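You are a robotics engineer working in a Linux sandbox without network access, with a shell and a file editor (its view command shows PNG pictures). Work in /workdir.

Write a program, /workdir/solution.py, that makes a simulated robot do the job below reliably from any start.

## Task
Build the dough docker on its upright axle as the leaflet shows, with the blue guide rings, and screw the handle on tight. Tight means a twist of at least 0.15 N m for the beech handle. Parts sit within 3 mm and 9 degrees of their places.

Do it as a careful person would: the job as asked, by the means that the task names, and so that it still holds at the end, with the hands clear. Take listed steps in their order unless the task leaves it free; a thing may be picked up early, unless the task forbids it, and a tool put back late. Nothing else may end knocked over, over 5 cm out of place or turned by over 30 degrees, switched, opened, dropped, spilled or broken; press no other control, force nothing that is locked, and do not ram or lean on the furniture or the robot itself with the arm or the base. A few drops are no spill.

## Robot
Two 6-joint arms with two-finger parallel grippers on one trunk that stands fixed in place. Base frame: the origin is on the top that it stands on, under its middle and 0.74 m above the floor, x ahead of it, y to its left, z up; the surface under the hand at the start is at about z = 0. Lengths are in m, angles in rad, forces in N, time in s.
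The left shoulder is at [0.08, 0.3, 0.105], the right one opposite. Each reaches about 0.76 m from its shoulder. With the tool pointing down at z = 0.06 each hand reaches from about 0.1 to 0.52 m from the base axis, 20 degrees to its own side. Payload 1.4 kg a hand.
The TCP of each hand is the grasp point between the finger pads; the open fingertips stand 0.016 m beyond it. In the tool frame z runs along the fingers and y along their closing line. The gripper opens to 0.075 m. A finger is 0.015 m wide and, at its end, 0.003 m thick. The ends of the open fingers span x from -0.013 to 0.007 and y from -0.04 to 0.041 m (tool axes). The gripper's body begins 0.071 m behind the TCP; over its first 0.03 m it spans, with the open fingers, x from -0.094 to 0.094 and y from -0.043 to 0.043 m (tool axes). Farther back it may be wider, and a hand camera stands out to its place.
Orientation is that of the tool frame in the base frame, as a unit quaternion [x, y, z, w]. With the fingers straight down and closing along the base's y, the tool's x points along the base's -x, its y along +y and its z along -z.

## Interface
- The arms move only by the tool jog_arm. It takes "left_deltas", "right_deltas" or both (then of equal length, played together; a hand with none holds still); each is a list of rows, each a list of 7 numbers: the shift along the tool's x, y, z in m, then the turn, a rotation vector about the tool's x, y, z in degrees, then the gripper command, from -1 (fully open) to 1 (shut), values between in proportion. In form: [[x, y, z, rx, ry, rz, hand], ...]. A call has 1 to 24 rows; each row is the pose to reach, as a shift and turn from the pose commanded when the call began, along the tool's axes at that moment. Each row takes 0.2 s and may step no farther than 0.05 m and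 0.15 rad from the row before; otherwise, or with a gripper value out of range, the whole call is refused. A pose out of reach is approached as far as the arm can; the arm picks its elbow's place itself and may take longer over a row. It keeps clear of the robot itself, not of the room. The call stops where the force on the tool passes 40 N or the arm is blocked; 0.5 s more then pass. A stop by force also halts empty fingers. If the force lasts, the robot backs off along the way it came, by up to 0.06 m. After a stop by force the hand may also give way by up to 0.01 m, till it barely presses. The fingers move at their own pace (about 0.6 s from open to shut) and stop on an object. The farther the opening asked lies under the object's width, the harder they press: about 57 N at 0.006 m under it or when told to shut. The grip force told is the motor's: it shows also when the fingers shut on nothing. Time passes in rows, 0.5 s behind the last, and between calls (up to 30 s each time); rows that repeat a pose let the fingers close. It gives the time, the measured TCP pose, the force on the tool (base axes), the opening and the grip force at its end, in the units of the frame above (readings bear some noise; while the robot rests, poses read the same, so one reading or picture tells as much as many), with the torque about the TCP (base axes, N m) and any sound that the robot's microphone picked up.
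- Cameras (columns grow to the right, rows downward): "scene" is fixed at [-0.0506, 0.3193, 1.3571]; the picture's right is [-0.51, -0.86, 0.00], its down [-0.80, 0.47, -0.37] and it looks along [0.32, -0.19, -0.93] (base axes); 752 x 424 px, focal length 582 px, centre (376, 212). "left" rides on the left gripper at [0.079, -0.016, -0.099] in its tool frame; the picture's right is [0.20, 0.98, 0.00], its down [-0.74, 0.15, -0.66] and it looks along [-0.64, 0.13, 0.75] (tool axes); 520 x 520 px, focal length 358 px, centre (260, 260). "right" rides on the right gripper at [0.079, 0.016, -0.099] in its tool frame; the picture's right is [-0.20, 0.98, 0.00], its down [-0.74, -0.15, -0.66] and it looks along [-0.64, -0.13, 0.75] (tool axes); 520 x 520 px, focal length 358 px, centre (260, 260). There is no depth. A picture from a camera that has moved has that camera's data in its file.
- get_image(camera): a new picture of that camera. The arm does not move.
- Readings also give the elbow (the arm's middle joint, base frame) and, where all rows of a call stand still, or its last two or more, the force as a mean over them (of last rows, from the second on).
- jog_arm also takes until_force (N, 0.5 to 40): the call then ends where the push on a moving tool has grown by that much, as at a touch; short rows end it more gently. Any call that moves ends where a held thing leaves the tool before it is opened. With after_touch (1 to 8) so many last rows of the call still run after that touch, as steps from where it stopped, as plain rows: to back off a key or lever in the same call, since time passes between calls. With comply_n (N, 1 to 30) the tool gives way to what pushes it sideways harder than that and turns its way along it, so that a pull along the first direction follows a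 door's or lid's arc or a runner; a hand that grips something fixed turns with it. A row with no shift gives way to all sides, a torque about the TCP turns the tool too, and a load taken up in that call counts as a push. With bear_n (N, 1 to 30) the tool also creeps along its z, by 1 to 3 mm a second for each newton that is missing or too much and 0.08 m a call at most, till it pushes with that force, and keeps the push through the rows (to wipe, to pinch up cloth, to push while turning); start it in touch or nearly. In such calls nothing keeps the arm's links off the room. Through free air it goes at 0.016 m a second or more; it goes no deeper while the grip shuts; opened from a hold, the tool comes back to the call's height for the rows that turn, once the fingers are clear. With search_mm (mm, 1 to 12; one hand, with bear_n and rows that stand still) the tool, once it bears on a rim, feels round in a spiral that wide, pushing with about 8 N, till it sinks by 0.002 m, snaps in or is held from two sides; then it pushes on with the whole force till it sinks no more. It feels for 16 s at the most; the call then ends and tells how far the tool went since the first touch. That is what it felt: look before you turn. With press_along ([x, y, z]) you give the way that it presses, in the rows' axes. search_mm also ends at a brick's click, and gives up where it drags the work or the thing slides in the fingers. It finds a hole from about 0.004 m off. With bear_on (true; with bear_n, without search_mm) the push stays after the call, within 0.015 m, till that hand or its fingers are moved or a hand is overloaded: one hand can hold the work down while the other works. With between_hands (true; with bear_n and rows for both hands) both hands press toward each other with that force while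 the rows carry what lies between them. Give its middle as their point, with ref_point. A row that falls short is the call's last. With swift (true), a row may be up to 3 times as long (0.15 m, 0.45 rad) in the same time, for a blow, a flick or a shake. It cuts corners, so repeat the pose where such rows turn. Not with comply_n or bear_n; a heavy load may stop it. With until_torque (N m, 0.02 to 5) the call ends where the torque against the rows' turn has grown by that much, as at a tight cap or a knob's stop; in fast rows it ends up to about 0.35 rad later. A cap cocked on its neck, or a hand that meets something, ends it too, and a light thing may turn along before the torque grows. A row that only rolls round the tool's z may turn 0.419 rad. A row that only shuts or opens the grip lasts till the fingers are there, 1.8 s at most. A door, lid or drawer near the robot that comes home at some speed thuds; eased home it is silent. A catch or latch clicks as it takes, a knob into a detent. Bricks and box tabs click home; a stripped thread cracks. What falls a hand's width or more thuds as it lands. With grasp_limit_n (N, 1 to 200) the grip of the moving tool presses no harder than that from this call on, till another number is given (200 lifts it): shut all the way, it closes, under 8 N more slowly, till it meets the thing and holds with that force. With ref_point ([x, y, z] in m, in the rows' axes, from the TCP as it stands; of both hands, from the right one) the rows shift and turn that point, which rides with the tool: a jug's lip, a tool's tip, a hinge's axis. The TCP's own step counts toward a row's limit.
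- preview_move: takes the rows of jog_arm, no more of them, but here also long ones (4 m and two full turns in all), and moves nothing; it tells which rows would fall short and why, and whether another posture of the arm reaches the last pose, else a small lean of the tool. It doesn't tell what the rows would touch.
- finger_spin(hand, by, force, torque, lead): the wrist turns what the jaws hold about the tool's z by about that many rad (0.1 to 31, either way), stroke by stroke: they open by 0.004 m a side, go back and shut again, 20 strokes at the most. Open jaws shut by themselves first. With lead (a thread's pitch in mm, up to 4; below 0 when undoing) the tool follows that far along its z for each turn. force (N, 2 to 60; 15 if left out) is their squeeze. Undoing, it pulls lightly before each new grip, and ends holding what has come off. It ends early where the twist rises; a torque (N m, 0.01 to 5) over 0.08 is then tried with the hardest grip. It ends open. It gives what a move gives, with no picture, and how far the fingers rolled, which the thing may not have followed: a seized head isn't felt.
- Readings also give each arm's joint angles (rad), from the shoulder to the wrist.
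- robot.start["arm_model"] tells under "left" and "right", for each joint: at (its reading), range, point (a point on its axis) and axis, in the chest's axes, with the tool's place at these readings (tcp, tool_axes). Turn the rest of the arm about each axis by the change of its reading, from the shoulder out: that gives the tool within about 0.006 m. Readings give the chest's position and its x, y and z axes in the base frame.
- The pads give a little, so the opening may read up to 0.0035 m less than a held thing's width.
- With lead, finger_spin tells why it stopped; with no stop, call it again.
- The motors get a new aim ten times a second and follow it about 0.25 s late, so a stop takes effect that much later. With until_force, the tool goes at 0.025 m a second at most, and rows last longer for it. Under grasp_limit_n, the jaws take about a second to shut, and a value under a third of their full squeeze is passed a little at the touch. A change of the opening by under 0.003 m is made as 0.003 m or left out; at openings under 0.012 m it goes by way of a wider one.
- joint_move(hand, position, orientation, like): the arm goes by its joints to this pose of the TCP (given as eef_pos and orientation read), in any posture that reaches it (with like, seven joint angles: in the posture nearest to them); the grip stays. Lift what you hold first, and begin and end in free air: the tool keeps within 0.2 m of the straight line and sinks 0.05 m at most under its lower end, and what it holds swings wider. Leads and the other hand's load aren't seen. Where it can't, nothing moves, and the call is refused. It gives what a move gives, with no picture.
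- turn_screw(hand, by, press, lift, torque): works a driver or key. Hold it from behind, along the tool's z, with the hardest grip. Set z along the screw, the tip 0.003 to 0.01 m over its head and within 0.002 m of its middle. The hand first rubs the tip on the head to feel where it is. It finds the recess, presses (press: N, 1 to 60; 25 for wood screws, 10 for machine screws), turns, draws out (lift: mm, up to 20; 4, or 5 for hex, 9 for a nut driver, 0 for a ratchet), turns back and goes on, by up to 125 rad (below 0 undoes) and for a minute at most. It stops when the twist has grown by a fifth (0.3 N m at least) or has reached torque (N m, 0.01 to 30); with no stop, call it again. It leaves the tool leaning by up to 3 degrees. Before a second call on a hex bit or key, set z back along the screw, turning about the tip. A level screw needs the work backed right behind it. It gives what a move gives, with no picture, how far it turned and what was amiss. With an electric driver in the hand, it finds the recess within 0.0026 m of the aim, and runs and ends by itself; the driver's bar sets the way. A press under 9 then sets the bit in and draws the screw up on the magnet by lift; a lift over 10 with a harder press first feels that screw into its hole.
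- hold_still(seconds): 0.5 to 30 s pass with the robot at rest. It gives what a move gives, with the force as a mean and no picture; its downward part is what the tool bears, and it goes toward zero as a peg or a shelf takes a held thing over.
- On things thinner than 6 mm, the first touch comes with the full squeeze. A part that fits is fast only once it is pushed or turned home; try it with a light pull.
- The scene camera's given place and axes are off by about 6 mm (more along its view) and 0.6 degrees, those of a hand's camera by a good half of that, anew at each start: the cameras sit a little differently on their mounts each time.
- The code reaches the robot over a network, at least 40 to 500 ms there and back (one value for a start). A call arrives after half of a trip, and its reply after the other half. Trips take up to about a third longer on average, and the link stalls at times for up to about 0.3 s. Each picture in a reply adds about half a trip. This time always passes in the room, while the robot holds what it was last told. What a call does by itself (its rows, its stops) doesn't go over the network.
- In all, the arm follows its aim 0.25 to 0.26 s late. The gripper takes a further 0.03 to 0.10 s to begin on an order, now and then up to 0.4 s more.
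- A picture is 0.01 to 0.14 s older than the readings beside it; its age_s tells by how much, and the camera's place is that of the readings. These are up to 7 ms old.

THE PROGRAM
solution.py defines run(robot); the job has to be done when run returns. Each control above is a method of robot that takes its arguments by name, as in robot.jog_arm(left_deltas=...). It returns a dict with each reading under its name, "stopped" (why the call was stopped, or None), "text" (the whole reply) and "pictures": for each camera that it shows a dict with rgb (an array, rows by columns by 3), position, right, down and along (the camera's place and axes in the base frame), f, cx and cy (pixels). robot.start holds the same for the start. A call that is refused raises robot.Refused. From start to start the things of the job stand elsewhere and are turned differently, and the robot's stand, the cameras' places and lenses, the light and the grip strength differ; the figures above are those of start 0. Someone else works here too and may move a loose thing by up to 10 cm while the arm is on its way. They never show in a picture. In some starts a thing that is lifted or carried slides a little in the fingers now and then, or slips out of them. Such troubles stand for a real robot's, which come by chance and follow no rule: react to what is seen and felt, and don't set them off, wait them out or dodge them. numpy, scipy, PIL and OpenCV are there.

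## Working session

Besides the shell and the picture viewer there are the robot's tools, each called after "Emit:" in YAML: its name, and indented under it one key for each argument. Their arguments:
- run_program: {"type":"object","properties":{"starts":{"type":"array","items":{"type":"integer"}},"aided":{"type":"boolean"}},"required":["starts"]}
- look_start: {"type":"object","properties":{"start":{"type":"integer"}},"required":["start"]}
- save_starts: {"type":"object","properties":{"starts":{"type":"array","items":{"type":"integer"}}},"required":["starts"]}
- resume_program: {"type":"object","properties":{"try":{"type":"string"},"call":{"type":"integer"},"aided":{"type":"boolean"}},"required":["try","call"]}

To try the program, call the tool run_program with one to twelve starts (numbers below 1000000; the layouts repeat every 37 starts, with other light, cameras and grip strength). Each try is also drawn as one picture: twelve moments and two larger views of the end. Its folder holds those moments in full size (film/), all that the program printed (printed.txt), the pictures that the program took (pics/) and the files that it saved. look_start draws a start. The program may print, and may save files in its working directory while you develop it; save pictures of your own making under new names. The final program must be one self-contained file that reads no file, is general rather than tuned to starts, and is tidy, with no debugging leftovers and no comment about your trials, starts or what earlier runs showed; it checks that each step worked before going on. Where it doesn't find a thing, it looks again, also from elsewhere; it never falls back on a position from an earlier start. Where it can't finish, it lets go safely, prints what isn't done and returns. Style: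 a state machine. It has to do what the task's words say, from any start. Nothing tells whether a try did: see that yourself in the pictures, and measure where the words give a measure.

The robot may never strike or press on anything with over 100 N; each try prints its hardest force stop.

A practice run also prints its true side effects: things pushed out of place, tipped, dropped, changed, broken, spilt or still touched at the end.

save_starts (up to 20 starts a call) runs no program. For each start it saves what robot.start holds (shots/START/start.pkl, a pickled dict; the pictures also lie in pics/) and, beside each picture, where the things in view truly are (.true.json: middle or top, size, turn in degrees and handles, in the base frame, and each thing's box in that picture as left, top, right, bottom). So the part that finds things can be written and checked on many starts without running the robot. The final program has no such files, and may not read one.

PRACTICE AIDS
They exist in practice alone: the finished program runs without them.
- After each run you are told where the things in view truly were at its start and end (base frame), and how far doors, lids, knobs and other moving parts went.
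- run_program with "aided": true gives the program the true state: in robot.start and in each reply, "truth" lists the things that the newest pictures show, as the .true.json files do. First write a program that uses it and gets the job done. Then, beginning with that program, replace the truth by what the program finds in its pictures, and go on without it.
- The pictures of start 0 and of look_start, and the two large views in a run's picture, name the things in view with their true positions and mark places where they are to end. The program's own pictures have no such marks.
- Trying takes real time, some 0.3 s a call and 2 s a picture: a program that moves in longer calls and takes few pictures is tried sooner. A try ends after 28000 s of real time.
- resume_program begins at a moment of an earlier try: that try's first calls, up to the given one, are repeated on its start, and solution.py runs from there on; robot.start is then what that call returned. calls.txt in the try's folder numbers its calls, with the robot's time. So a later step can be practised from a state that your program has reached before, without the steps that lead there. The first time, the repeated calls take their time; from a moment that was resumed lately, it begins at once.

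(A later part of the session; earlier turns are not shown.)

```bash
cd /workdir/dev && cat src/4_world.py
```

```text
# ---------------------------------------------------------------- what is known of the table

def capsule(points, start, end, radius):
    start, line = np.array(start), np.subtract(end, start)
    along = np.clip((points - start) @ line / (line @ line), 0, 1)
    return norm(points - start - along[..., None] * line) - radius


def column(across, z, top):
    """Distance to something that stands on the table, from the level distance to its side."""
    return np.hypot(np.maximum(across, 0), np.maximum(z - top, 0)) + np.minimum(np.maximum(across, z - top), 0)


def box(x, y, half_x, half_y):
    return column(abs(x) - half_x, abs(y), half_y)


def between(start, end):
    return np.linspace(start, end, int(abs(end - start).max() / 0.035) + 2)[1:]


class Thing:
    """A disc or the handle, lying on the table; the handle's yaw is its heading from the ferrule."""

    def __init__(self, kind, xy, yaw=0.0):
        self.kind, self.xy, self.yaw, self.sightings, self.present = kind, xy, yaw, [], True
        if kind in DISCS:
            self.span, self.length, self.height, self.axis = DISCS[kind].span, DISCS[kind].height, DISCS[kind].height, UP
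        else:
            self.span, self.length, self.height, self.axis = HANDLE_FLATS, HANDLE_LENGTH, 2 * HANDLE_RADIUS, heading(yaw)

    @property
    def centre(self):
        return np.append(self.xy, self.height / 2)

    def distance(self, points):
        if self.kind in DISCS:
            return column(norm(points[..., :2] - self.xy) - self.span / 2, points[..., 2], self.height)
        return capsule(points, self.centre - 0.026 * self.axis, self.centre + 0.026 * self.axis, HANDLE_RADIUS)


class World:
    """Takes pictures, and keeps the map of the table and the calibration that follow from them."""

    VOXEL, CORNER, VOXELS, TALLEST = 0.01, np.array([-0.2, -0.8, 0.0]), (100, 180, 36), 0.27

    def __init__(self, robot):
        self.robot, self.scene = robot, SceneCamera()
        self.arms = [Arm(robot, "left"), Arm(robot, "right")]
        self.views, self.things, self.random = [], [], np.random.default_rng(0)
        self.stand = self.clutter = None
        self.tip = Thing("tip", None)
        self.seat, self.axle_top = SEAT_Z, TIP_Z

    def view(self, picture, camera):
        view = View(picture, camera)
        for arm in self.arms:
            centres, radii = arm.spheres(arm.read_angles)
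            if arm is camera:
                arm.hide_fingers(view)
                centres, radii = centres[-5:], radii[-5:]
            view.hide_spheres(centres, radii)
        view.classify()
        view.bare_axle = min(TIP_Z - self.seat, 0.06) if not len(self.arms[0].load) + len(self.arms[1].load) else 0
        return view

    def picture(self, camera):
        name = "scene" if camera is self.scene else camera.side
        return self.view(self.robot.get_image(camera=name)["pictures"][name], camera)

    def look(self, camera):
        """Takes a picture and enters the discs that it shows."""
        view = self.picture(camera)
        self.enter(view)
        return view

    def enter(self, view):
        """Adds the discs that a view shows, and strikes out the things whose places it shows empty."""
        view.sightings, known = sight_discs(view), list(self.things)
        self.views.append(view)
        self.assign(view.sightings, 0.008)
        if view.camera is not self.scene and view.camera.fingertips is None:
            return
        for thing in known:
            if thing.present and all(sighting.view is not view for sighting in thing.sightings):
                bare, visible = view.share("table", thing.centre + circle(0.35 * thing.span, 0.3 * thing.height))
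                displaced = any(thing.distance(new.centre) < 0.3 * new.span for new in self.things[len(known):])
                if displaced or (bare > 0.75 and visible > 0.8 and view.steepness(thing.centre) > 0.35):
                    thing.present = False
                    dbg("gone", thing.kind, thing.xy, displaced)  #DBG

    def assign(self, sightings, gate):
        """Gives each sighting to the thing that lies within the gate of its line of sight, or to a new one."""
        for sighting in sightings:
            view, ray = sighting.view, sighting.view.ray(sighting.pixel)
            rivals = [(norm(np.cross(thing.centre - view.position, ray)), index) for index, thing in enumerate(self.things)
                      if thing.present and thing.kind == sighting.kind and all(s.view is not view for s in thing.sightings)]
            miss, index = min(rivals, default=(np.inf, None))
            if miss > gate:
                self.things.append(Thing(sighting.kind, view.at_height(sighting.pixel, sighting.z)[:2]))
                index = -1
            self.things[index].sightings.append(sighting)

    def calibrate(self, arm):
        """Sorts an arm's sightings into things afresh, with gates that narrow as the cameras come to agree."""
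        views = [view for view in self.views if view.camera is arm]
        arm.find_fingertips(views)
        for gate in (0.045, 0.02, 0.008):
            for thing in self.things:
                thing.sightings = [s for s in thing.sightings if s.view.camera is not arm]
            self.things = [thing for thing in self.things if thing.sightings or thing.kind == "handle"]
            self.assign(sorted((s for view in views for s in view.sightings), key=lambda s: s.distance), gate)
            self.adjust(softness=gate / 0.008)
        self.find_stand()
        self.find_handle(self.views)
        self.find_clutter()

    def adjust(self, softness=1.0):
        """Bundle adjustment of the arms' and cameras' errors and the things' places."""
        things = [thing for thing in [*self.things, self.tip] if len(thing.sightings) > 1]
        cameras = [*self.arms, self.scene]
        ends = np.cumsum([len(camera.spread) for camera in cameras])
        groups = []
        for camera in cameras:
            seen = [(index, s) for index, thing in enumerate(things) for s in thing.sightings if s.view.camera is camera]
            groups.append([np.array(column) for column in zip(*[
                (index, s.view.reading, s.z, (s.pixel - s.view.centre) / s.view.f, s.distance, s.view.f, s.vagueness)
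                for index, s in seen])])

        def misses(values):
            *errors, places = np.split(values, ends)
            rows = [values[:ends[-1]]]
            for camera, scaled, group in zip(cameras, errors, groups):
                if group:
                    index, readings, z, flat, distance, f, vagueness = group
                    position, axes = camera.place(readings, scaled * camera.spread)
                    points = np.column_stack([places.reshape(-1, 2)[index] / 100, z])
                    local = np.einsum("ni,nij->nj", points - position, axes)
                    miss = np.column_stack([(local[:, :2] / local[:, 2:] - flat) * f[:, None] / 0.6,
                                            (norm(local) / distance - 1) / vagueness]) / softness
                    rows.append((miss / (1 + (miss ** 2).sum(1, keepdims=True) / 6) ** 0.42).ravel())
                if camera is not self.scene and camera.fingertips is not None:
                    mount, axes = camera.camera_in_tool(scaled * camera.spread)
                    local = (camera.fingertips[0] - mount) @ axes
                    rows.append((local[:, :2] / local[:, 2:] - camera.fingertips[1]).ravel() / 0.0007)
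            return np.concatenate(rows)

        start = np.concatenate([camera.errors / camera.spread for camera in cameras] + [100 * thing.xy for thing in things])
        *errors, places = np.split(least_squares(misses, start, max_nfev=15, ftol=1e-4).x, ends)
        for camera, scaled in zip(cameras, errors):
            camera.errors = scaled * camera.spread
        for view in self.views:
            view.update()
        for thing in self.things:
            for sighting in thing.sightings[:1]:
                thing.xy = sighting.view.at_height(sighting.pixel, sighting.z)[:2]
        for thing, xy in zip(things, places.reshape(-1, 2) / 100):
            thing.xy = xy

    def find_stand(self):
        if len(self.tip.sightings) > 1:
            return
        places = grid(np.arange(0.12, 0.65, 0.01), np.arange(-0.6, 0.75, 0.01), [0.0])
        places = places[np.min([norm(places - arm.base) for arm in self.arms], 0) > 0.14]
        place, rating = best_match(self.views, STAND, places, np.array([0.01, 0.01, 0]))
        self.stand = place[:2] if rating > 0.4 else None
        dbg("stand", place, rating)  #DBG

    def find_tip(self):
        """Measures the axle's tip in the hand cameras' views, and calibrates the arms by it as well."""
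        self.tip.xy = self.stand
        views = [view for view in self.views if view.camera is not self.scene and view.bare_axle]
        for reach in (0.014, 0.005):
            sightings = (sight_tip(view, np.append(self.tip.xy, TIP_Z), view.bare_axle, reach) for view in views)
            self.tip.sightings = [sighting for sighting in sightings if sighting]
            self.adjust(softness=3)
            self.adjust()
        good = [s for s in self.tip.sightings if norm(s.view.project(np.append(self.tip.xy, TIP_Z)) - s.pixel) < 3]
        dbg("tip", self.tip.xy, [(s.view.project(np.append(self.tip.xy, TIP_Z)) - s.pixel).round(1).tolist() for s in self.tip.sightings])  #DBG
        if len(good) > 2:
            self.stand = self.tip.xy
        return good

    def find_handle(self, views):
        """Finds the handle in some views; a handle that was known elsewhere is struck out."""
        places = grid(np.arange(-0.1, 0.7, 0.008), np.arange(-0.6, 0.85, 0.008), [0.0])
        places = places[match(views, [("beech", 0.018 * UP[None])], places) > 0.5]
        if self.stand is not None:
            places = places[abs(norm(places[:, :2] - self.stand) - 0.3) < 0.25]
        if len(places):
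            places = (places[:, None] + grid([0], [0], np.arange(0, 360, 15) * DEG)).reshape(-1, 3)
            place, rating = best_match(views, HANDLE, places, np.array([0.008, 0.008, 15 * DEG]))
            dbg("handle", place * [1, 1, 1 / DEG], rating)  #DBG
            if rating > 0.75:
                for thing in self.things:
                    thing.present = thing.present and thing.kind != "handle"
                self.things.append(Thing("handle", place[:2], place[2]))

    def bare(self, points):
        """Whether the views see bare table behind the points."""
        bare = seen = 0
        for view in self.views:
            share, visible = view.share("table", points[..., None, :])
            weight = visible * view.steepness(points) ** 2
            bare, seen = bare + share * weight, seen + weight
        return bare > np.maximum(0.3 * seen, 0.08)

    def find_clutter(self):
        """Maps the distance to all unknown things: whatever is left after carving out the free lines of sight."""
        cells = grid(np.arange(self.VOXELS[0]), np.arange(self.VOXELS[1]), [0]) * self.VOXEL + self.CORNER
        covered = ~self.bare(cells)
        levels = np.array([0.02, 0.035, 0.06, 0.1, 0.15, 0.2])
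        heights = np.zeros(len(cells))
        heights[covered] = np.where(self.bare(cells[covered, None] + levels[:, None] * UP), levels, self.TALLEST).min(1)
        known = np.min([self.distances(cells, but=("table", "clutter", *self.things))]
                       + [thing.distance(cells) for thing in self.things if len(thing.sightings) != 1], 0)
        heights[(known < 0.012) | ((known < 0.035) & (heights < 0.07))] = 0
        heights = cv2.medianBlur(heights.reshape(self.VOXELS[:2]).astype(np.float32), 3)
        self.heights = heights  #DBG
        free = np.arange(self.VOXELS[2]) * self.VOXEL >= heights[..., None]
        self.clutter = (distance_transform_edt(free) - 0.8) * self.VOXEL

    def distances(self, points, but=()):
        """Distance of points from what stands on the table; 'but' lists what is left out."""
        x, y, z = np.moveaxis(points, -1, 0)
        found = [column(np.hypot(x, y) - 0.048, z, 0.07), column(np.hypot(x, y) - 0.04, z, 0.13),
                 capsule(points, [0, 0, 0.1], [-0.17, 0, 0.55], 0.026)]
        if "table" not in but:
            found.append(z)
        found += [column(box(x - arm.base[0], y - arm.base[1], 0.046, 0.114), z, 0.062) for arm in self.arms]
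        if self.stand is not None:
            across = norm(points[..., :2] - self.stand)
            along, aside, _ = np.moveaxis((points - np.append(self.stand, 0)) @ rot(self.stand_yaw * UP), -1, 0)
            found += [column(box(along, aside, 0.041, 0.041), z, 0.006), column(box(along, aside, 0.025, 0.025), z, 0.05),
                      column(across - 0.017, z, SEAT_Z)]
            if "axle" not in but:
                found += [column(across - 0.029, z, self.seat if self.seat > SEAT_Z else 0),
                          column(across - (0.008 if self.axle_top == TIP_Z else HANDLE_RADIUS), z, self.axle_top)]
        found += [thing.distance(points) for thing in self.things if thing.present and thing not in but]
        if "clutter" not in but:
            found.append(z - self.TALLEST if self.clutter is None else
                         map_coordinates(self.clutter, np.moveaxis(points - self.CORNER, -1, 0) / self.VOXEL, order=1, mode="nearest"))
        return np.minimum.reduce(found)

    def clearance(self, arm, angles, but=(), **hand):
        """The least gap round an arm at rows of angles; negative where it collides or cannot reach."""
        reachable = arm.links.margin(angles) > 0.035
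        gaps = np.full(len(angles), -1.0)
        if reachable.any():
            centres, radii = arm.spheres(angles[reachable], **hand)
            gap = np.minimum((self.distances(centres[:, :-6], but) - radii[:-6]).min(1),
                             (self.distances(centres[:, -6:-3], (*but, "clutter")) - radii[-6:-3]).min(1))
            above = (centres[..., 2] - radii)[:, -len(HAND_SPHERES) - 21:].min(1)
            other = self.arms[arm is self.arms[0]]
            other_centres, other_radii = other.spheres(other.read_angles)
            apart = norm(centres[:, :, None] - other_centres[-24::2]) - radii[:, None] - other_radii[-24::2] - 0.03
            folded = norm(centres[:, :-12, None] - centres[:, None, -6:]) - radii[:-12, None] - radii[-6:]
            gaps[reachable] = np.minimum.reduce([gap, above, apart.min((1, 2)), folded.min((1, 2))])
        return gaps

    def route(self, arm, goal):
        """The corners of a path in joint angles from the arm's aim to the goal that keeps clear, or None."""
        ends = np.array([arm.links.angles(*arm.aim), goal])
        raised = (ends[:, None] + grid([0], [0, -0.15, -0.35, -0.6], [-0.3, 0, 0.3], [0], [0], [0])).reshape(-1, 6)
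        swung = np.column_stack([raised[::-1, 0], raised[:, 1:]])
        nodes = np.vstack([ends, raised, swung, raised + np.random.default_rng(0).normal(0, 0.3, raised.shape)])
        gaps = self.clearance(arm, nodes)
        nodes = np.vstack([ends, nodes[2:][gaps[2:] > 0.02]])
        lengths = norm((nodes[:, None] - nodes) * [1, 1, 1, 0.4, 0.4, 0.3]) + 0.2
        for _ in range(600):
            before = dijkstra(lengths, indices=1, return_predecessors=True)[1]
            if before[0] < 0:
                break
            path = [0]
            while path[-1] != 1:
                path.append(before[path[-1]])
            for a, b in zip(path, path[1:]):
                line = between(nodes[a], nodes[b])
                needed = np.maximum(gaps[:2], -0.02) - 0.003 + 0.08 * norm(line[:, None] - ends)
                if (self.clearance(arm, line) < np.minimum(needed.min(1), 0.018)).any():
                    lengths[a, b] = lengths[b, a] = np.inf
                    break
            else:
                return nodes[path]
        return None

    def travel(self, arm, goal):
        """Moves an arm to joint angles, round whatever is in the way."""
        path = self.route(arm, goal)
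        if path is None:
            raise Trouble(f"the {arm.side} arm has no free way")
        arm.trim = np.zeros(6)
        for start, end in zip(path, path[1:]):
            arm.follow(list(zip(*arm.links.chain(between(start, end))[:2])))

    def look_over(self, arm, targets, weights=1.0, since=0):
        """Takes a picture from where the hand's camera best sees those targets that it has seen least."""
        def sharpness(position, axes):
            rays = targets - position[:, None]
            local = rays @ axes
            framed = (abs(local[..., 0]) < 0.6 * local[..., 2]) & (abs(local[..., 1] + 0.36 * local[..., 2]) < 0.28 * local[..., 2])
            return framed * ramp(-unit(rays)[..., 2], 0.35, 0.8) / np.maximum(norm(rays), 0.25)

        seen = sum(sharpness(view.position[None], view.axes[None])[0] for view in self.views[since:] if view.camera is arm)
        angles = self.random.uniform([-1.3, -1.0, 0.5, 2.0, -0.8, -1.9], [1.3, 0.9, 2.4, 3.3, 0.8, 1.9], (6000, 6))
        angles[:, 0] += azimuth(targets.mean(0) - arm.base)
        angles[:, 3] -= angles[:, 1] + angles[:, 2]
        angles = angles[arm.links.margin(angles) > 0.1]
        ratings = (sharpness(*arm.place(np.pad(angles, [(0, 0), (0, 1)]), arm.errors)) * weights / (1 + seen) ** 1.5).sum(1)
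        angles = angles[np.argsort(-ratings)[:600]]
        for goal in angles[self.clearance(arm, angles) > 0.04][:6]:
            if self.route(arm, goal) is not None:
                self.travel(arm, goal)
                break
        return self.look(arm)
```

```bash
cd /workdir/dev && cat src/5_plan.py
```

```text
# ---------------------------------------------------------------- choosing grasps

# How a part sits in the hand: the middle of its lower face in the tool frame, and the lean that sets it upright.
Hold = namedtuple("Hold", "point lean")
# A grasp is a row (turn, lean, tilt). yaw is the hand's heading at the axle; without one, place is
# the (x, y, turn) to which the part must be moved first.
Plan = namedtuple("Plan", "cost arm thing grasp yaw place")

DISC_GRASPS = grid(np.arange(0, 360, 8), [0, 15, 24, 30, 33, 36, 39, 42, 45], [0]) * DEG
HANDLE_GRASPS = grid([0, 180], np.arange(-45, 46, 5), np.arange(-36, 37, 12)) * DEG
ABOVE = 0.05


def opening_for(thing):
    return min(thing.span + (0.03 if thing.kind == "handle" else 0.02), OPENING)


def grasp_pose(thing, grasp, centre=None):
    """The tool's pose with the part between the pads and the fingertips just clear of the table."""
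    centre = thing.centre if centre is None else centre
    turn, lean, tilt = np.moveaxis(grasp, -1, 0)
    rotation = rot(tilt[..., None] * heading(thing.yaw + turn)) @ leaning(thing.yaw + turn, lean)
    handle = thing.kind == "handle"
    position = centre + handle * 0.008 * thing.axis - (not handle) * 0.0065 * np.sin(lean)[..., None] * rotation[..., 0]
    lowest = position[..., 2] + abs(rotation[..., 2, :]) @ [-0.0067, -opening_for(thing) / 2 - 0.003, -0.016]
    floor = centre[2] - thing.height / 2 + (0.003 if handle else 0.0013)
    return position + ((floor - lowest) / rotation[..., 2, 2])[..., None] * rotation[..., 2], rotation


def hold_of(thing, centre, axis, pose):
    """The hold on a part with a given middle and axis; the jaws centre it along their closing line."""
    position, rotation = pose
    across, _, along = -axis @ rotation
    return Hold((centre - axis * thing.length / 2 - position) @ rotation * [1, 0, 1], np.arctan2(across, along))


def upright(hold):
    """The part's axis in the tool frame."""
    return -np.array([np.sin(hold.lean), 0, np.cos(hold.lean)])


def over(point, hold, yaw):
    """The tool's pose that holds a part upright with its lower face at a point."""
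    rotation = leaning(yaw, hold.lean)
    return point - rotation @ hold.point, rotation


def shifted(pose, thing, places):
    """The tool's poses after it has moved a part to places (x, y, turn)."""
    turns = rot(places[..., 2:] * UP)
    return apply(turns, pose[0] - thing.centre * [1, 1, 0]) + places * [1, 1, 0], turns @ pose[1]


class Planner:
    """Finds grasps by which a part can be taken from the table and set on the axle."""

    def __init__(self, world):
        self.world, self.yaws = world, {}

    def gaps(self, arm, pose, thing, *but):
        """The room round the open hand on its way down to poses at the table."""
        return np.min([self.world.clearance(arm, arm.angles(pose[0] + height * UP, pose[1]), but=(thing, "table", *but),
                                            opening=opening_for(thing), load=np.zeros((0, 4))) for height in (0, ABOVE)], 0)

    def axle_yaw(self, arm, thing, hold):
        """The heading nearest to the arm's own at which it can bring a part over the axle and down, or NaN."""
        key = arm.side, thing.kind == "handle", round(hold.lean / DEG)
        if key not in self.yaws:
            tip = np.append(self.world.stand, TIP_Z)
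            yaws = azimuth(tip - arm.base) + np.array(sorted(range(-60, 61, 10), key=abs)) * DEG
            heights = (ABOVE, 0, -0.015 if thing.kind == "handle" else -0.075)
            gaps = np.min([self.world.clearance(arm, arm.angles(*over(tip + height * UP, hold, yaws)), but=("axle",),
                                                opening=OPENING, load=np.zeros((0, 4))) for height in heights], 0)
            self.yaws[key] = yaws[np.argmax(gaps > 0.012)] if gaps.max() > 0.012 else np.nan
        return self.yaws[key]

    def grasps(self, arm, thing, *but):
        """The grasps that have room, the best first, and their costs."""
        grasps = HANDLE_GRASPS if thing.kind == "handle" else DISC_GRASPS
        pose = grasp_pose(thing, grasps)
        gaps, angles = self.gaps(arm, pose, thing, *but), arm.angles(*pose)
        usual = -10 * DEG if thing.kind == "handle" else 33 * DEG
        costs = (-np.minimum(gaps, 0.014) / 0.003 + abs(grasps[:, 1] - usual) * 2.5 + abs(grasps[:, 2]) * 5
                 + abs(angles[:, 4]) - np.minimum(arm.links.margin(angles), 0.15) * 10)
        order = [index for index in np.argsort(costs) if gaps[index] > 0.002]
        return grasps[order], costs[order]

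    def direct(self, arm, thing, *but):
        """The best plan to take a part straight to the axle, or None."""
        for grasp, cost in zip(*self.grasps(arm, thing, *but)):
            yaw = self.axle_yaw(arm, thing, hold_of(thing, thing.centre, thing.axis, grasp_pose(thing, grasp)))
            if np.isfinite(yaw):
                return Plan(cost, arm, thing, grasp, yaw, None)
        return None

    def places(self, arm, thing, pose, builder):
        """Free places (x, y, turn) where a part gripped in a pose can be laid, those handiest for the builder first."""
        cells = grid(np.arange(0.1, 0.6, 0.03), np.arange(-0.45, 0.75, 0.03), [thing.height / 2])
        room = self.world.distances(cells, but=(thing, "table")) - max(thing.span, thing.length) / 2
        costs = abs(norm(cells - builder.base) - 0.33) / 0.05 + norm(cells - thing.centre) / 0.3 - np.minimum(room, 0.06) / 0.015
        best = [index for index in np.argsort(costs) if room[index] > 0.018 and norm(cells[index] - arm.base) < 0.58][:90]
        turns = np.arange(-180, 180, 20) * DEG
        places = (cells[best, None] * [1, 1, 0] + turns[:, None] * UP).reshape(-1, 3)
        costs = np.repeat(costs[best], len(turns)) + 0.2 * abs(places[:, 2])
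        if thing.kind == "handle":
            costs += 3 * np.maximum(abs(wrap(thing.yaw + places[:, 2] - azimuth(places - builder.base))) - 1, 0)
        gaps = self.gaps(arm, shifted(pose, thing, places), thing) if best else costs
        return places[[index for index in np.argsort(costs) if gaps[index] > 0.01]]

    def detour(self, arms, thing, builder):
        """A plan to move a part to where the builder can take it to the axle, or else at least nearer to that."""
        fallback = None
        for arm in arms:
            grasps, costs = self.grasps(arm, thing)
            for grasp, cost in list(zip(grasps, costs))[::max(len(grasps) // 4, 1)]:
                places = self.places(arm, thing, grasp_pose(thing, grasp), builder)
                for place in places[:60:4]:
                    fallback = fallback or Plan(cost, arm, thing, grasp, None, place)
                    if self.direct(builder, Thing(thing.kind, place[:2], thing.yaw + place[2]), thing):
                        return Plan(cost, arm, thing, grasp, None, place)
        return fallback

    def strokes(self, arm, hold_point, middle):
        """The lean, first heading and angle of the longest stroke that turns the handle by whole flats."""
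        yaws = azimuth(middle - arm.base) + np.arange(90, -91, -5) * DEG
        options = []
        for lean in np.arange(45, 101, 5) * DEG:
            angles = arm.angles(*over(middle, Hold(hold_point, lean), yaws))
            gaps = self.world.clearance(arm, angles, but=("axle",), opening=0.06, load=np.zeros((0, 4)))
            ease = np.minimum(np.minimum(gaps * 8, arm.links.margin(angles)), 0.3)
            for steps in (24, 12, 9):
                for first in range(len(yaws) - steps):
                    span = slice(first, first + steps + 1)
                    if ease[span].min() > 0.1 and abs(np.diff(angles[span], axis=0)).max() < 0.22:
                        options.append((steps + ease[span].min() + 0.1 * ease[span].mean(), lean, yaws[first], steps * 5 * DEG))
        if not options:
            raise Trouble("there is no room to turn the handle")
        return max(options)[1:]
```

```bash
cd /workdir/dev && cat src/6_job.py
```

```text
# ---------------------------------------------------------------- the job

class State(Enum):
    SURVEY = auto()
    CHOOSE = auto()
    SEARCH = auto()
    PICK = auto()
    LAY = auto()
    MOUNT = auto()
    SCREW = auto()
    RECOVER = auto()
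    FINISH = auto()
    DONE = auto()


# Offsets (along the hand's heading, across it) at which a bore is tried on the axle's tip.
PECKS = 0.0016 * np.array([(0, 0), (1, 0), (-1, 0), (0, 1), (0, -1), (2, 0), (-2, 0), (1.2, 1), (-1.2, 1), (1.2, -1),
                           (-1.2, -1), (3, 0), (-3, 0)])


class Job:
    def __init__(self, robot):
        self.robot, self.world = robot, World(robot)
        self.planner = Planner(self.world)
        self.todo = STACK + ["handle", "screwing"]
        self.arm = self.builder = self.plan = self.hold = self.gripped = self.reference = self.lost_at = None
        self.calibrated, self.aligned = [], []
        self.searches = self.search_start = self.setbacks = 0

    def run(self, state=State.SURVEY):
        while state is not State.DONE:
            dbg("==", state.name, self.todo[:1])  #DBG
            try:
                state = getattr(self, state.name.lower())()
            except (Trouble, self.robot.Refused) as trouble:
                print(f"{state.name.lower()}: {trouble}")
                dbg("TROUBLE", trouble)  #DBG
                self.setbacks += 1
                state = State.DONE if state is State.FINISH else State.RECOVER if self.setbacks < 8 else State.FINISH
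        print("Not done: " + ", ".join(self.todo) if self.todo else "The docker is built and its handle is tight.")

    # -- looking round

    def survey(self):
        """Raises both arms out of the way, finds the stand and calibrates the arm that is nearer to it."""
        world = self.world
        if not world.views:
            world.look(world.scene)
            for arm in world.arms:
                position, rotation = arm.pose
                side = np.cross(UP, heading(arm.read_angles[0]))
                arm.move(*[(position * [1, 1, 0] + z * UP, rot(-lean * DEG * side) @ rotation) for z, lean in ((0.17, 12), (0.32, 45))])
        for arm in world.arms:
            self.park(arm)
        world.look(world.scene)
        world.find_stand()
        if world.stand is not None:
            world.find_clutter()
        middle = np.array([0.35, 0.1]) if world.stand is None else world.stand
        self.builder = min(world.arms, key=lambda arm: norm(middle - arm.base[:2]) - 0.08 * arm.mirror[1])
        self.use(self.builder)
        return State.CHOOSE

    def park(self, arm):
        yaw = arm.mirror[1] * 60 * DEG
        self.world.travel(arm, arm.angles(arm.base + 0.2 * heading(yaw) + 0.33 * UP, leaning(yaw, 50 * DEG)))

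    def cells(self, middle, radius):
        cells = grid(np.arange(0.0, 0.7, 0.04), np.arange(-0.6, 0.9, 0.04), [0.0])
        return cells[norm(cells[:, :2] - middle) < radius]

    def use(self, arm):
        """Makes an arm the working one. Before its first work it looks over the table, which calibrates it."""
        world = self.world
        if self.arm not in (None, arm):
            self.park(self.arm)
        self.arm = arm
        if arm not in self.calibrated:
            arm.grip(OPENING)
            for looks in (5, 4):
                for _ in range(looks):
                    cells = self.cells(arm.base[:2] + [0.3, 0] if world.stand is None else world.stand, 0.42)
                    things = [thing.centre for thing in world.things if thing.present]
                    world.look_over(arm, np.vstack([cells, *things]), np.repeat([1.0, 12.0], [len(cells), len(things)]))
                world.calibrate(arm)
            if world.stand is None:
                raise Trouble("the axle's stand is not to be seen")
            self.calibrated.append(arm)
            dbg("things", [(t.kind, len(t.sightings), t.xy.round(3).tolist()) for t in world.things if t.present], (arm.errors / arm.spread).round(1))  #DBG

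    def align(self, yaw):
        """Measures the axle's tip from round the pose in which the working arm brings the parts to it."""
        world, arm = self.world, self.arm
        poses = [(35, 0, 0.055, 40), (-35, 0, 0.055, 40), (0, -0.03, 0.065, 36), (0, 0, 0.035, 36), (60, 0, 0.08, 45),
                 (-60, 0, 0.08, 45), (20, 0, 0.09, 42), (-20, 0, 0.09, 42), (0, 0.02, 0.1, 42), (0, 0, 0.06, 45)]
        for count, (turn, ahead, height, lean) in enumerate(poses, 1):
            point = np.append(world.stand, TIP_Z + height) + ahead * heading(yaw)
            goals = arm.angles(point, leaning(yaw + turn * DEG, (lean + np.array([0, 4, 8])) * DEG))
            for goal in goals[world.clearance(arm, goals) > 0.012][:1]:
                world.travel(arm, goal)
                world.look(arm)
            if count >= 4 and count % 2 == 0 and sum(s.view.camera is arm for s in world.find_tip()) > 3:
                break
        else:
            if len(world.find_tip()) < 3:
                raise Trouble("the axle's tip is not to be seen")
        self.aligned.append(arm)

    def search(self):
        """Looks for the next part again: first where it was lost, then everywhere, in the end with the other hand."""
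        world = self.world
        self.searches += 1
        if self.searches > 18:
            raise Trouble(f"no {self.todo[0]} is to be found")
        self.use(self.builder if self.searches < 12 else world.arms[self.builder is world.arms[0]])
        if self.searches == 1:
            self.search_start = len(world.views)
        if self.searches % 6 == 2:
            self.park(self.arm)
            world.look(world.scene)
        else:
            near = self.lost_at is not None and self.searches < 5
            world.look_over(self.arm, self.cells(self.lost_at, 0.13) if near else self.cells(world.stand, 0.5), since=self.search_start)
        if self.todo[0] == "handle":
            world.find_handle(world.views[self.search_start:])
        return State.CHOOSE

    # -- fetching a part

    def plan_next(self):
        world, planner = self.world, self.planner
        things = [thing for thing in world.things
                  if thing.present and thing.kind == self.todo[0] and norm(thing.xy - world.stand) < 0.55]
        things = sorted(things, key=lambda thing: -len(thing.sightings))[:self.todo.count(self.todo[0])]
        arms = sorted(world.arms, key=lambda arm: arm is not self.builder)
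        for arm in arms:
            plans = [plan for thing in things if (plan := planner.direct(arm, thing))]
            if plans:
                return min(plans, key=lambda plan: plan.cost)
        return next((plan for thing in things if (plan := planner.detour(arms, thing, self.builder))), None)

    def choose(self):
        """Chooses the next part, the arm for it and its grasp."""
        self.plan = plan = self.plan_next()
        if plan is None:
            return State.SEARCH
        dbg("plan", plan.arm.side, plan.thing.xy, plan.grasp / DEG, round(plan.cost, 1), plan.yaw, plan.place)  #DBG
        ready = plan.arm in self.calibrated and (plan.yaw is None or plan.arm in self.aligned)
        self.use(plan.arm)
        if plan.yaw is not None and plan.arm not in self.aligned:
            self.align(plan.yaw)
        return State.PICK if ready else State.CHOOSE

    def lose(self, thing, where):
        thing.present, self.lost_at, self.hold, self.arm.load = False, where[:2], None, np.zeros((0, 4))
        dbg("LOST", thing.kind, where)  #DBG

    def locate(self, thing, centre, view):
        """The part's middle as a close view shows it, or None if it is not where it was thought to be."""
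        if thing.kind == "handle":
            place, rating = best_match([view], HANDLE, np.append(thing.xy, thing.yaw)[None], np.array([0.008, 0.008, 15 * DEG]))
            shift = np.append(place[:2] - thing.xy, 0) @ rot(thing.yaw * UP)
            dbg(" handle", rating, shift, wrap(place[2] - thing.yaw) / DEG)  #DBG
            return centre if rating > 0.55 and (abs(shift) < [0.013, 0.007, 1]).all() else None
        moves = np.diag([0.004, 0.004, 0.001, 0, 0, 0])[:3]
        fit = fit_part(view, thing.kind, centre, UP, moves, reaches=(8, 4, 2, 1.5))
        dbg(" fit", ((fit.centre - thing.centre) * 1e3).round(1), fit.quality)  #DBG
        return fit.centre if fit.quality > 0.45 and norm(fit.centre - centre) < 0.008 else None

    def pick(self):
        """Comes down over the part, measuring it twice on the way, grips it and lifts it."""
        world, (_, arm, thing, grasp, _, _) = self.world, self.plan
        if thing.kind == "handle":
            first = len(world.views)
            for _ in range(2):
                world.look_over(arm, thing.centre + circle(0.05), since=first)
            world.find_handle(world.views[first:])
            latest = world.things[-1]
            if latest.kind != "handle" or latest is thing:
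                self.lose(thing, thing.xy)
                return State.CHOOSE
            if norm(latest.xy - thing.xy) > 0.005 or abs(wrap(latest.yaw - thing.yaw)) > 10 * DEG:
                return State.CHOOSE
            thing = latest
            self.plan = self.plan._replace(thing=thing)
        centre = thing.centre
        position, rotation = grasp_pose(thing, grasp)
        arm.opening = opening_for(thing)
        world.travel(arm, arm.angles(position + ABOVE * UP, rotation))
        for heights in ([0.034, 0.02], [0.012, 0.005, 0.0]):
            centre = self.locate(thing, centre, world.look(arm)) if thing.present else None
            if centre is None or not thing.present:
                self.lose(thing, thing.xy)
                arm.move((position + ABOVE * UP, rotation))
                return State.CHOOSE
            arm.sink(grasp_pose(thing, grasp, centre), heights)
        arm.grip(0.0)
        self.gripped, thing.xy = arm.pose, centre[:2]
        dbg(" shut", arm.width)  #DBG
        if not self.holding():
            arm.grip(opening_for(thing))
            arm.move((position + ABOVE * UP, rotation))
            self.lose(thing, thing.xy)
            raise Trouble(f"the jaws missed the {thing.kind}")
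        self.hold, self.searches, thing.present = hold_of(thing, centre, thing.axis, self.gripped), 0, False
        self.reference = self.in_hand(world.picture(arm), self.hold)
        stations = np.linspace(0, thing.length, 7)[1::2] if thing.kind == "handle" else [thing.length / 2]
        arm.load = np.array([[*(self.hold.point + upright(self.hold) * station), thing.span / 2 + 0.002] for station in stations])
        arm.move((self.gripped[0] + ABOVE * UP, self.gripped[1]), step=0.015)
        return State.LAY if self.plan.yaw is None else State.MOUNT

    def holding(self):
        return abs(self.arm.width - self.plan.thing.span) < 0.005

    def dropped(self):
        """Notes it if the part has left the hand."""
        if self.holding():
            return False
        print(f"The {self.plan.thing.kind} slipped out of the hand.")
        self.lose(self.plan.thing, self.arm.pose[0])
        self.arm.grip(OPENING)
        return True

    def in_hand(self, view, hold):
        """The hold as the hand's camera shows it, and the quality of that measurement."""
        thing, (position, rotation) = self.plan.thing, self.arm.bent(view.reading, self.arm.errors)
        view.hidden[:] = 0
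        axis = rotation @ upright(hold)
        moves = np.zeros((4, 6))
        moves[:3, :3], moves[3, 3:] = np.diag([0.003, 0.0007, 0.003]) @ rotation.T, 5 * DEG * rotation[:, 1]
        centre = position + rotation @ hold.point + axis * thing.length / 2
        fit = fit_part(view, thing.kind, centre, axis, moves, reaches=(8, 4, 2, 1.5))
        seen = hold_of(thing, fit.centre, fit.axis, (position, rotation))
        dbg(" in hand", (hold.point * 1e3).round(1), round(hold.lean / DEG, 1), (seen.point * 1e3).round(1), round(seen.lean / DEG, 1), fit.quality)  #DBG
        return seen, fit.quality

    def lay(self):
        """Lays the held part down on a free place."""
        world, arm, thing = self.world, self.arm, self.plan.thing
        if self.dropped():
            return State.CHOOSE
        places = [self.plan.place] if self.plan.place is not None else self.planner.places(arm, thing, self.gripped, self.builder)
        place = places[0] if len(places) else np.append(thing.xy, 0)
        position, rotation = shifted(self.gripped, thing, place)
        world.travel(arm, arm.angles(position + ABOVE * UP, rotation))
        if self.dropped():
            return State.CHOOSE
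        arm.sink((position, rotation), [0.025, 0.012, 0.005, 0.0005])
        arm.grip(opening_for(thing))
        self.hold, arm.load = None, np.zeros((0, 4))
        arm.move((position + ABOVE * UP, rotation))
        world.things.append(Thing(thing.kind, place[:2], thing.yaw + place[2]))
        return State.CHOOSE

    # -- building

    def on_axle(self, height, offset=(0, 0)):
        """The pose that holds the part's lower face at a height over the axle's tip."""
        point = np.append(self.world.tip.xy, TIP_Z + height) + rot(self.plan.yaw * UP) @ [*offset, 0]
        return over(point, self.hold, self.plan.yaw)

    def peck(self, offset):
        """Lowers the part onto the tip with a light push, and tells how far below the tip it has got."""
        arm, pose = self.arm, self.on_axle(0, offset)
        arm.move(self.on_axle(0.018, offset), step=0.012)
        arm.sink(pose, [0.013, 0.008, 0.004], self.hold.point)
        arm.move(self.on_axle(-0.013, offset), step=0.004)
        dbg(" peck", offset * 1e3, (arm.miss(pose, self.hold.point) @ rot(self.plan.yaw * UP) * 1e3).round(1))  #DBG
        return arm.miss(pose, self.hold.point)[2]

    def mount(self):
        """Brings the part over the axle, finds the tip with its bore, slides it on and lets go."""
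        world, arm, thing = self.world, self.arm, self.plan.thing
        if self.dropped():
            return State.CHOOSE
        world.travel(arm, arm.angles(*self.on_axle(ABOVE)))
        arm.sink(self.on_axle(0), [0.035, 0.022], self.hold.point)
        if self.dropped():
            return State.CHOOSE
        view = world.picture(arm)
        self.in_hand(view, self.hold)
        tip, shift = np.append(world.tip.xy, TIP_Z), np.zeros(2)
        sighting = sight_tip(view, tip, min(TIP_Z - world.seat, 0.04), 0.004)
        if sighting:
            ray = view.ray(sighting.pixel)
            shift[1] = (view.position + ray * (ray @ (tip - view.position)) - tip) @ np.cross(UP, heading(self.plan.yaw))
        dbg(" tip", shift * 1e3, sighting and (sighting.pixel - view.project(tip)).round(1))  #DBG
        level = self.peck(shift + [0, 0.008]) if thing.kind == "handle" else 0.0
        for offset in PECKS + shift:
            depth = self.peck(offset) - level
            if self.dropped():
                return State.CHOOSE
            if thing.kind == "handle" and depth > 0.0035:
                return self.leave_handle(offset, depth + level)
            if thing.kind != "handle" and depth > 0.006 and self.slide(offset):
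                return State.CHOOSE
        arm.move(self.on_axle(ABOVE), step=0.012)
        raise Trouble(f"the {thing.kind} does not go on the axle")

    def slide(self, offset):
        """Guides a disc down the axle as far as the hand fits, lets go and checks that it lies in its place."""
        world, arm, thing = self.world, self.arm, self.plan.thing
        low = max(world.seat + 0.002 - TIP_Z, -0.07 - thing.length / 2)
        arm.move(self.on_axle(low, offset), step=0.008)
        dbg(" low", (arm.miss(self.on_axle(low, offset)) * 1e3).round(1))  #DBG
        if arm.miss(self.on_axle(low, offset))[2] < -0.007 or not self.holding():
            return False
        arm.grip(opening_for(thing))
        arm.load = np.zeros((0, 4))
        arm.move(self.on_axle(world.seat + 0.055 - TIP_Z), step=0.015)
        centre = np.append(world.tip.xy, world.seat + thing.length / 2)
        fit = fit_part(world.picture(arm), thing.kind, centre, UP, np.diag([0.001, 0.001, 0.002, 0, 0, 0])[:3], reaches=(6, 3, 2, 1.5))
        dbg(" seat", ((fit.centre - centre) * 1e3).round(1), fit.quality)  #DBG
        arm.move(self.on_axle(ABOVE), step=0.02)
        world.seat, self.hold, self.setbacks = world.seat + thing.length, None, 0
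        self.todo.pop(0)
        return True

    def leave_handle(self, offset, depth):
        """Lets go of the handle where it stands on the tip, and draws the hand back."""
        arm, (position, rotation) = self.arm, self.on_axle(-depth, offset)
        arm.move((position, rotation))
        arm.grip(0.06)
        self.hold, arm.load, self.world.axle_top, self.setbacks = None, np.zeros((0, 4)), TIP_Z + HANDLE_LENGTH, 0
        self.todo.pop(0)
        arm.move((position - 0.06 * rotation[:, 2], rotation), step=0.015)
        return State.SCREW

    def screw(self):
        """Turns the handle in strokes till it is so tight that its corners force the jaws apart."""
        world, arm = self.world, self.arm
        middle, point = np.append(world.tip.xy, TIP_Z + 0.042), np.array([0, 0, 0.004])
        lean, first, stroke = self.planner.strokes(arm, point, middle)
        dbg("strokes", lean / DEG, first / DEG, stroke / DEG)  #DBG

        def pose(angle, down=0.0):
            return over(middle - down * UP, Hold(point, lean), first - angle)

        def swing(start, end):
            arm.move(*[pose(angle) for angle in np.linspace(start, end, 25)])

        position, rotation = pose(stroke / 2)
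        arm.opening, outside = 0.06, (position - 0.06 * rotation[:, 2], rotation)
        world.travel(arm, arm.angles(*outside))
        arm.move((position, rotation), step=0.015)
        angle, turned, widths, twists, tight = stroke / 2, 0.0, [], [], False
        while not tight and turned < 9 * 2 * np.pi:
            swing(angle, 0)
            angle = 0
            arm.correct(pose(0), point)
            arm.move(pose(0))
            arm.grip(0.0, force=32)
            if abs(arm.width - HANDLE_FLATS) > 0.005:
                break
            widths.append(arm.width)
            row = []  #DBG
            for angle in np.arange(15 * DEG, stroke + 0.01, 15 * DEG):
                arm.move(*[pose(angle - back * DEG, 0.004) for back in (10, 5, 0)], turn=0.07)
                twists.append(arm.moment[2])
                twist, turned = twists[-1] - np.median(twists), turned + 15 * DEG
                tight = arm.width > np.median(widths) + 0.0008 and twist > 0.22
                row.append((round(arm.width * 1e3, 1), round(float(twists[-1]), 2)))  #DBG
                if tight:
                    break
            dbg(" stroke", round(turned / DEG), (arm.miss(pose(angle), point) * 1e3).round(1), round(widths[-1] * 1e3, 1), row)  #DBG
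            arm.grip(0.06)
        arm.grip(0.06)
        swing(angle, stroke / 2)
        arm.move(outside, step=0.015)
        if not tight:
            raise Trouble("the handle does not get tight")
        print(f"The handle took {turned / 2 / np.pi:.1f} turns and a twist of {twist:.2f} N m.")
        self.todo.pop(0)
        return State.FINISH

    # -- ending

    def recover(self):
        """Gets the hand clear after a setback, and takes the job up where it stands."""
        if self.builder not in self.calibrated:
            return State.SURVEY
        if self.hold is not None:
            self.plan = self.plan._replace(yaw=None, place=None)
            return State.LAY
        self.park(self.arm)
        return State.SCREW if self.todo[0] == "screwing" else State.CHOOSE

    def finish(self):
        """Lays down what is still held and takes the hand away."""
        if self.hold is not None:
            self.plan = self.plan._replace(yaw=None, place=None)
            self.lay()
        if self.arm is not None:
            self.park(self.arm)
        return State.DONE


def run(robot):
    Job(robot).run()
```

```bash
cd /workdir/dev && cat debug_tail.py snap.py resume.py show.py mock.py t30.py t31.py replay.py
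```

```text
import pickle, traceback, time, re
np.set_printoptions(precision=4, suppress=True, linewidth=200)
_out = []
_log = []
def dbg(*a):
    _out.append('[%d] ' % len(_log) + ' '.join(('%.4f' % x if isinstance(x, float) else str(x)) for x in a))
    if DBG_PRINT: print(_out[-1])
DBG_PRINT = False
class Logged:
    def __init__(s, robot):
        s.r = robot; s.start = robot.start; s.Refused = robot.Refused; _log.clear(); _out.clear(); _log.append(('start', {}, robot.start))
    def __getattr__(s, n):
        f = getattr(s.r, n)
        def g(**k):
            try: o = f(**k)
            except s.Refused as e:
                _log.append((n, k, {'refused': str(e)})); raise
            _log.append((n, k, o))
            odd = [l for l in o.get('text', '').splitlines() if not re.match(r'(clock|left|right|chest|taken|stops so far)', l)]
            if odd: dbg('TEXT', odd)
            return o
        return g
_run = globals().get('run')
def run(robot):
    try:
        (globals().get('experiment') or _run)(Logged(robot))
    except Exception:
        dbg(traceback.format_exc()); print('CRASH', traceback.format_exc()[-400:])
    finally:
        dbg('cpu', time.process_time()); pickle.dump(_log, open('log.pkl', 'wb')); open('out.txt', 'w').write('\n'.join(_out) + '\n')
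# snap.py RUN CALL : rebuilds the Job of an earlier try at the last state boundary with <= CALL calls made; writes state.pkl
import sys,glob,pickle,types,io
class Halt(BaseException): pass
class Refused(Exception): pass
class Replay:
    def __init__(s,L): s.L=L;s.i=0;s.start=L[0][2];s.Refused=Refused
    def __getattr__(s,n):
        if n.startswith('__'): raise AttributeError(n)
        def g(**k):
            s.i+=1
            if s.i>=len(s.L): raise Halt()
            assert s.L[s.i][0]==n,(s.i,n,s.L[s.i][0])
            o=s.L[s.i][2]
            if 'refused' in o: raise Refused(o['refused'])
            return o
        return g
def folder(run):
    return sorted(glob.glob(f'/workdir/runs/{run}*'))[0]
def build(run,call):
    d=folder(run);L=pickle.load(open(d+'/log.pkl','rb'))
    m=types.ModuleType('snapmod');sys.modules['snapmod']=m;exec(compile(open(d+'/solution.py').read(),d+'/solution.py','exec'),m.__dict__)
    r=Replay(L);got={}
    import os
    if os.path.exists(d+'/state_in.pkl'):
        job,first=load(d+'/state_in.pkl',m.__dict__,r)
    else: job,first=m.Job(r),None
    def dbg(*a):
        if a[0]=='==' and r.i>=call:
            got['state']=a[1];raise Halt()
        if a[0]=='things' or a[0]=='==': pass
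    m.dbg=dbg
    oview=m.World.view
    def view(s,*a,**k):
        v=oview(s,*a,**k);v.call=r.i;return v
    m.World.view=view
    try: job.run(*([m.State[first]] if first else []))
    except Halt: pass
    return job,got.get('state'),r,L
class P(pickle.Pickler):
    def persistent_id(s,o): return 'robot' if isinstance(o,Replay) else None
def load(path,space,robot):
    class U(pickle.Unpickler):
        def find_class(s,mod,name): return space[name] if mod=='snapmod' else super().find_class(mod,name)
        def persistent_load(s,p): return robot
    return U(open(path,'rb')).load()
def current(run,call):
    """The Job of an earlier try, in the classes of the current sol.py."""
    import sol
    job,state,r,L=build(run,call);b=io.BytesIO();P(b).dump((job,state));open('/tmp/cur.pkl','wb').write(b.getvalue())
    job,state=load('/tmp/cur.pkl',sol.__dict__,r);return job,state,r,L
if __name__=='__main__':
    job,state,r,L=build(sys.argv[1],int(sys.argv[2]))
    P(open('/workdir/dev/state.pkl','wb')).dump((job,state));print('state',state,'after call',r.i,job.todo)


def experiment(robot):
    import shutil
    shutil.copy('/workdir/dev/state.pkl', 'state_in.pkl')
    class U(pickle.Unpickler):
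        def find_class(s, mod, name): return globals()[name] if mod == 'snapmod' else super().find_class(mod, name)
        def persistent_load(s, p): return robot
    job, state = U(open('state_in.pkl', 'rb')).load()
    fresh = Job(robot)
    for old, new in [(job, fresh), (job.world, fresh.world), *zip(job.world.arms, fresh.world.arms)]:
        for k, v in new.__dict__.items():
            old.__dict__.setdefault(k, v)
    job.run(State[state])
# show.py run from to : prints the log's lines of some calls
import sys,pickle,glob,numpy as np
np.set_printoptions(precision=4,suppress=True,linewidth=200)
from scipy.spatial.transform import Rotation as R
d=glob.glob(f'/workdir/runs/{sys.argv[1]}')[0];L=pickle.load(open(d+'/log.pkl','rb'))
side=sys.argv[4] if len(sys.argv)>4 else 'left'
for i in range(int(sys.argv[2]),int(sys.argv[3])+1):
    n,k,o=L[i]
    if side+'_eef_pos' in o: print(i,n,len(k.get(side+'_deltas',[])),np.array(o[side+'_eef_pos']),'F',o[side+'_force'],'w',o[side+'_grip_width'],(np.array(o[side+'_joint angles'])*57.3).round(0)[[0,1,3,4,5,6]],o.get('stopped') or '',[l[:150] for l in o.get('text','').splitlines() if not l.startswith(('clock','left','right','chest','taken','stops so'))])
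    else: print(i,n,k)
import pickle,sol
from sol import *
from lay import KIND
LAY=pickle.load(open('/workdir/dev/layouts.pkl','rb'))
class R: Refused=ValueError
def frame(T):
    ref={t['name']:t for t in LAY[0]+LAY[1]}
    for t in T:
        if t['name'].endswith('pot') or 'axle' in t['name'] or t['name'].startswith('round'):
            q=ref[t['name']];Rz=rot((t['yaw']-q['yaw'])*DEG*UP);return Rz,np.array(t['centre'])-Rz@q['centre']
def world(s,tent=True):
    r=R();r.start=pickle.load(open(f'/workdir/shots/{s}/start.pkl','rb'));job=Job(r);w=job.world;T=LAY[s]
    Rz,o=frame(T);w.stand=(Rz@[0.355,0.03,0]+o)[:2];w.tip.xy=w.stand;w.stand_yaw=azimuth(Rz[:,0])
    for t in T:
        if t['name'] in KIND and 'red' not in t['name']: w.things.append(Thing(KIND[t['name']],np.array(t['centre'][:2]),(t['yaw'])*DEG))
    for c in ([0.435,0.32,0],[0.48,-0.18,0]): w.things.append(Thing('red ring',(Rz@c+o)[:2]))
    cells=grid(np.arange(w.VOXELS[0]),np.arange(w.VOXELS[1]),[0])*w.VOXEL+w.CORNER;h=np.zeros(len(cells));loc=(cells-o)@Rz
    for t in LAY[0]+LAY[1]:
        if t['name'].endswith('pot') or t['name'].startswith('round'): h[norm(loc[:,:2]-t['centre'][:2])<t['size'][0]/2+0.004]=0.06
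    lf=[t for t in T if t['name']=='dough docker leaflet'] or [dict(centre=Rz@[0.615,0.23,0]+o,yaw=-90+w.stand_yaw/DEG)]
    lf=lf[:1]+[dict(centre=Rz@[0.634,-0.65,0]+o,yaw=-90+w.stand_yaw/DEG)]
    for t in lf:
        l=(cells-t['centre'])@rot(t['yaw']*DEG*UP);m=(abs(l[:,0])<0.215)&(abs(l[:,1])<0.1);h[m]=np.minimum((l[m,1]+0.1)/0.364+0.01,0.27) if tent else 0.27
    w.clutter=(distance_transform_edt(np.arange(w.VOXELS[2])*w.VOXEL>=h.reshape(w.VOXELS[:2])[...,None])-0.8)*w.VOXEL
    for arm in w.arms:
        yaw=arm.mirror[1]*60*DEG;arm.read=arm.aim=(arm.base+0.2*heading(yaw)+0.33*UP,leaning(yaw,50*DEG));arm.read_angles=arm.links.angles(*arm.read)
    job.builder=min(w.arms,key=lambda arm:norm(w.stand-arm.base[:2])-0.08*arm.mirror[1])
    return job
from mock import *
import sys,time
for s in ([int(a) for a in sys.argv[1:]] or range(37)):
    job=world(s);w=job.world;log=[];t0=time.time();n=0
    while job.todo[0]!='screwing' and n<30:
        n+=1
        if not any(t.present and t.kind==job.todo[0] for t in w.things): job.todo.pop(0);continue
        p=job.plan_next()
        if p is None:
            log.append(f"NONE {job.todo[0]} {[((t.xy-w.stand).round(3).tolist(),round(norm(t.xy-job.builder.base[:2]),2)) for t in w.things if t.present and t.kind==job.todo[0]]}")
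            [t for t in w.things if t.present and t.kind==job.todo[0]][0].present=False;job.todo.pop(0);continue
        p.thing.present=False
        if p.yaw is None:
            w.things.append(Thing(p.thing.kind,p.place[:2],p.thing.yaw+p.place[2]));log.append(f'{p.arm.side[0]}~{p.thing.kind[:3]}')
        else:
            w.seat+=p.thing.length;job.todo.pop(0)
            if p.arm is not job.builder or p.cost>-3 or p.thing.kind=='handle': log.append(f'{p.arm.side[0]}:{p.thing.kind[:3]}({p.cost:.0f}'+(f',{hold_of(p.thing,p.thing.centre,p.thing.axis,grasp_pose(p.thing,p.grasp)).lean/DEG:.0f})' if p.thing.kind=='handle' else ')'))
    print(s,f'{time.time()-t0:.0f}s',' '.join(log),flush=True)
from mock import *
import sys,time
G=grid(np.arange(0,360,8),[-24,-15,0,15,24,30,33,36,39,42,45],[0])*DEG
def best(job,t,arm):
    pose=grasp_pose(t,G);g=job.planner.gaps(arm,pose,t);k=g.argmax();return g[k],G[k]/DEG,pose[0][k],pose[1][k]
def why(w,arm,t,p,r):
    out=[]
    for h in (0,ABOVE):
        c,rad=arm.spheres(arm.angles(p+h*UP,r)[None],opening=opening_for(t),load=np.zeros((0,4)));c=c[0]
        base=('table','clutter','axle',*w.things)
        for name,but in (('fixed',base),('clutter',(base[0],*base[2:])),('axle',(*base[:2],*base[3:])),('things',(*base[:3],t))):
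            d=w.distances(c[:-6],but)-rad[:-6];out.append((round(d.min()*1e3),name,int(d.argmin())))
    return min(out)
for s in [int(a) for a in sys.argv[1:]]:
    jobs=[world(s,False),world(s)]
    for i,t in enumerate(jobs[0].world.things):
        if t.kind in('red ring','handle'): continue
        res=[]
        for job,seat in ((jobs[0],0.188),(jobs[1],0.188),(jobs[1],SEAT_Z)):
            job.world.seat=seat;t=job.world.things[i];b=[best(job,t,a) for a in job.world.arms];k=int(b[1][0]>b[0][0])
            if not res and b[k][0]>0.006: break
            res.append(f"{'lr'[k]}{b[k][0]*1e3:.0f} {b[k][1][:2].round().astype(int).tolist()}"+(str(why(job.world,job.world.arms[k],t,*b[k][2:])) if -1<b[k][0]<0.006 else ''))
        if res: print(s,t.kind,(t.xy-job.world.stand).round(3),' | '.join(res),flush=True)
import pickle,time,sol,glob,sys
from sol import *
class R: pass
def replay(run,upto=None,hook=None):
    d=glob.glob(f'/workdir/runs/{run}*')[0]
    L=pickle.load(open(d+'/log.pkl','rb'));r=R();r.start=L[0][2];w=World(r);w.truth={}
    for i,(n,k,o) in enumerate(L[:upto]):
        for t in o.get('truth') or []: w.truth[(t['name'],round(t['centre'][0],2),round(t['centre'][1],2))]=t
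        if i==0: continue
        if n=='get_image':
            c=k['camera'];cam=w.scene if c=='scene' else w.arms[c=='right'];v=w.view(o['pictures'][c],cam);v.call=i;w.enter(v)
        elif 'left_eef_pos' in o:
            for a in w.arms: a.take(o)
    return w,L
def crop(v,pts,size=70,scale=4,centre=None):
    px=v.project(pts);c=np.round(px.mean(0) if centre is None else v.project(centre)).astype(int)
    M=np.float32([[scale,0,-(c[0]-size/2-0.5)*scale-0.5],[0,scale,-(c[1]-size/2-0.5)*scale-0.5]])
    im=cv2.warpAffine(v.rgb[...,::-1].clip(0,255).astype(np.uint8),M,(size*scale,size*scale),flags=cv2.INTER_CUBIC)
    for p in px: cv2.circle(im,tuple(np.round((p-c+size/2)*scale-0.5).astype(int).tolist()),1,(0,255,0),-1)
    return im
def sheet(ims,cols,name='a.png'):
    ims=list(ims)
    while len(ims)%cols: ims.append(ims[0]*0)
    cv2.imwrite(name,np.vstack([np.hstack(ims[i:i+cols]) for i in range(0,len(ims),cols)]))
```

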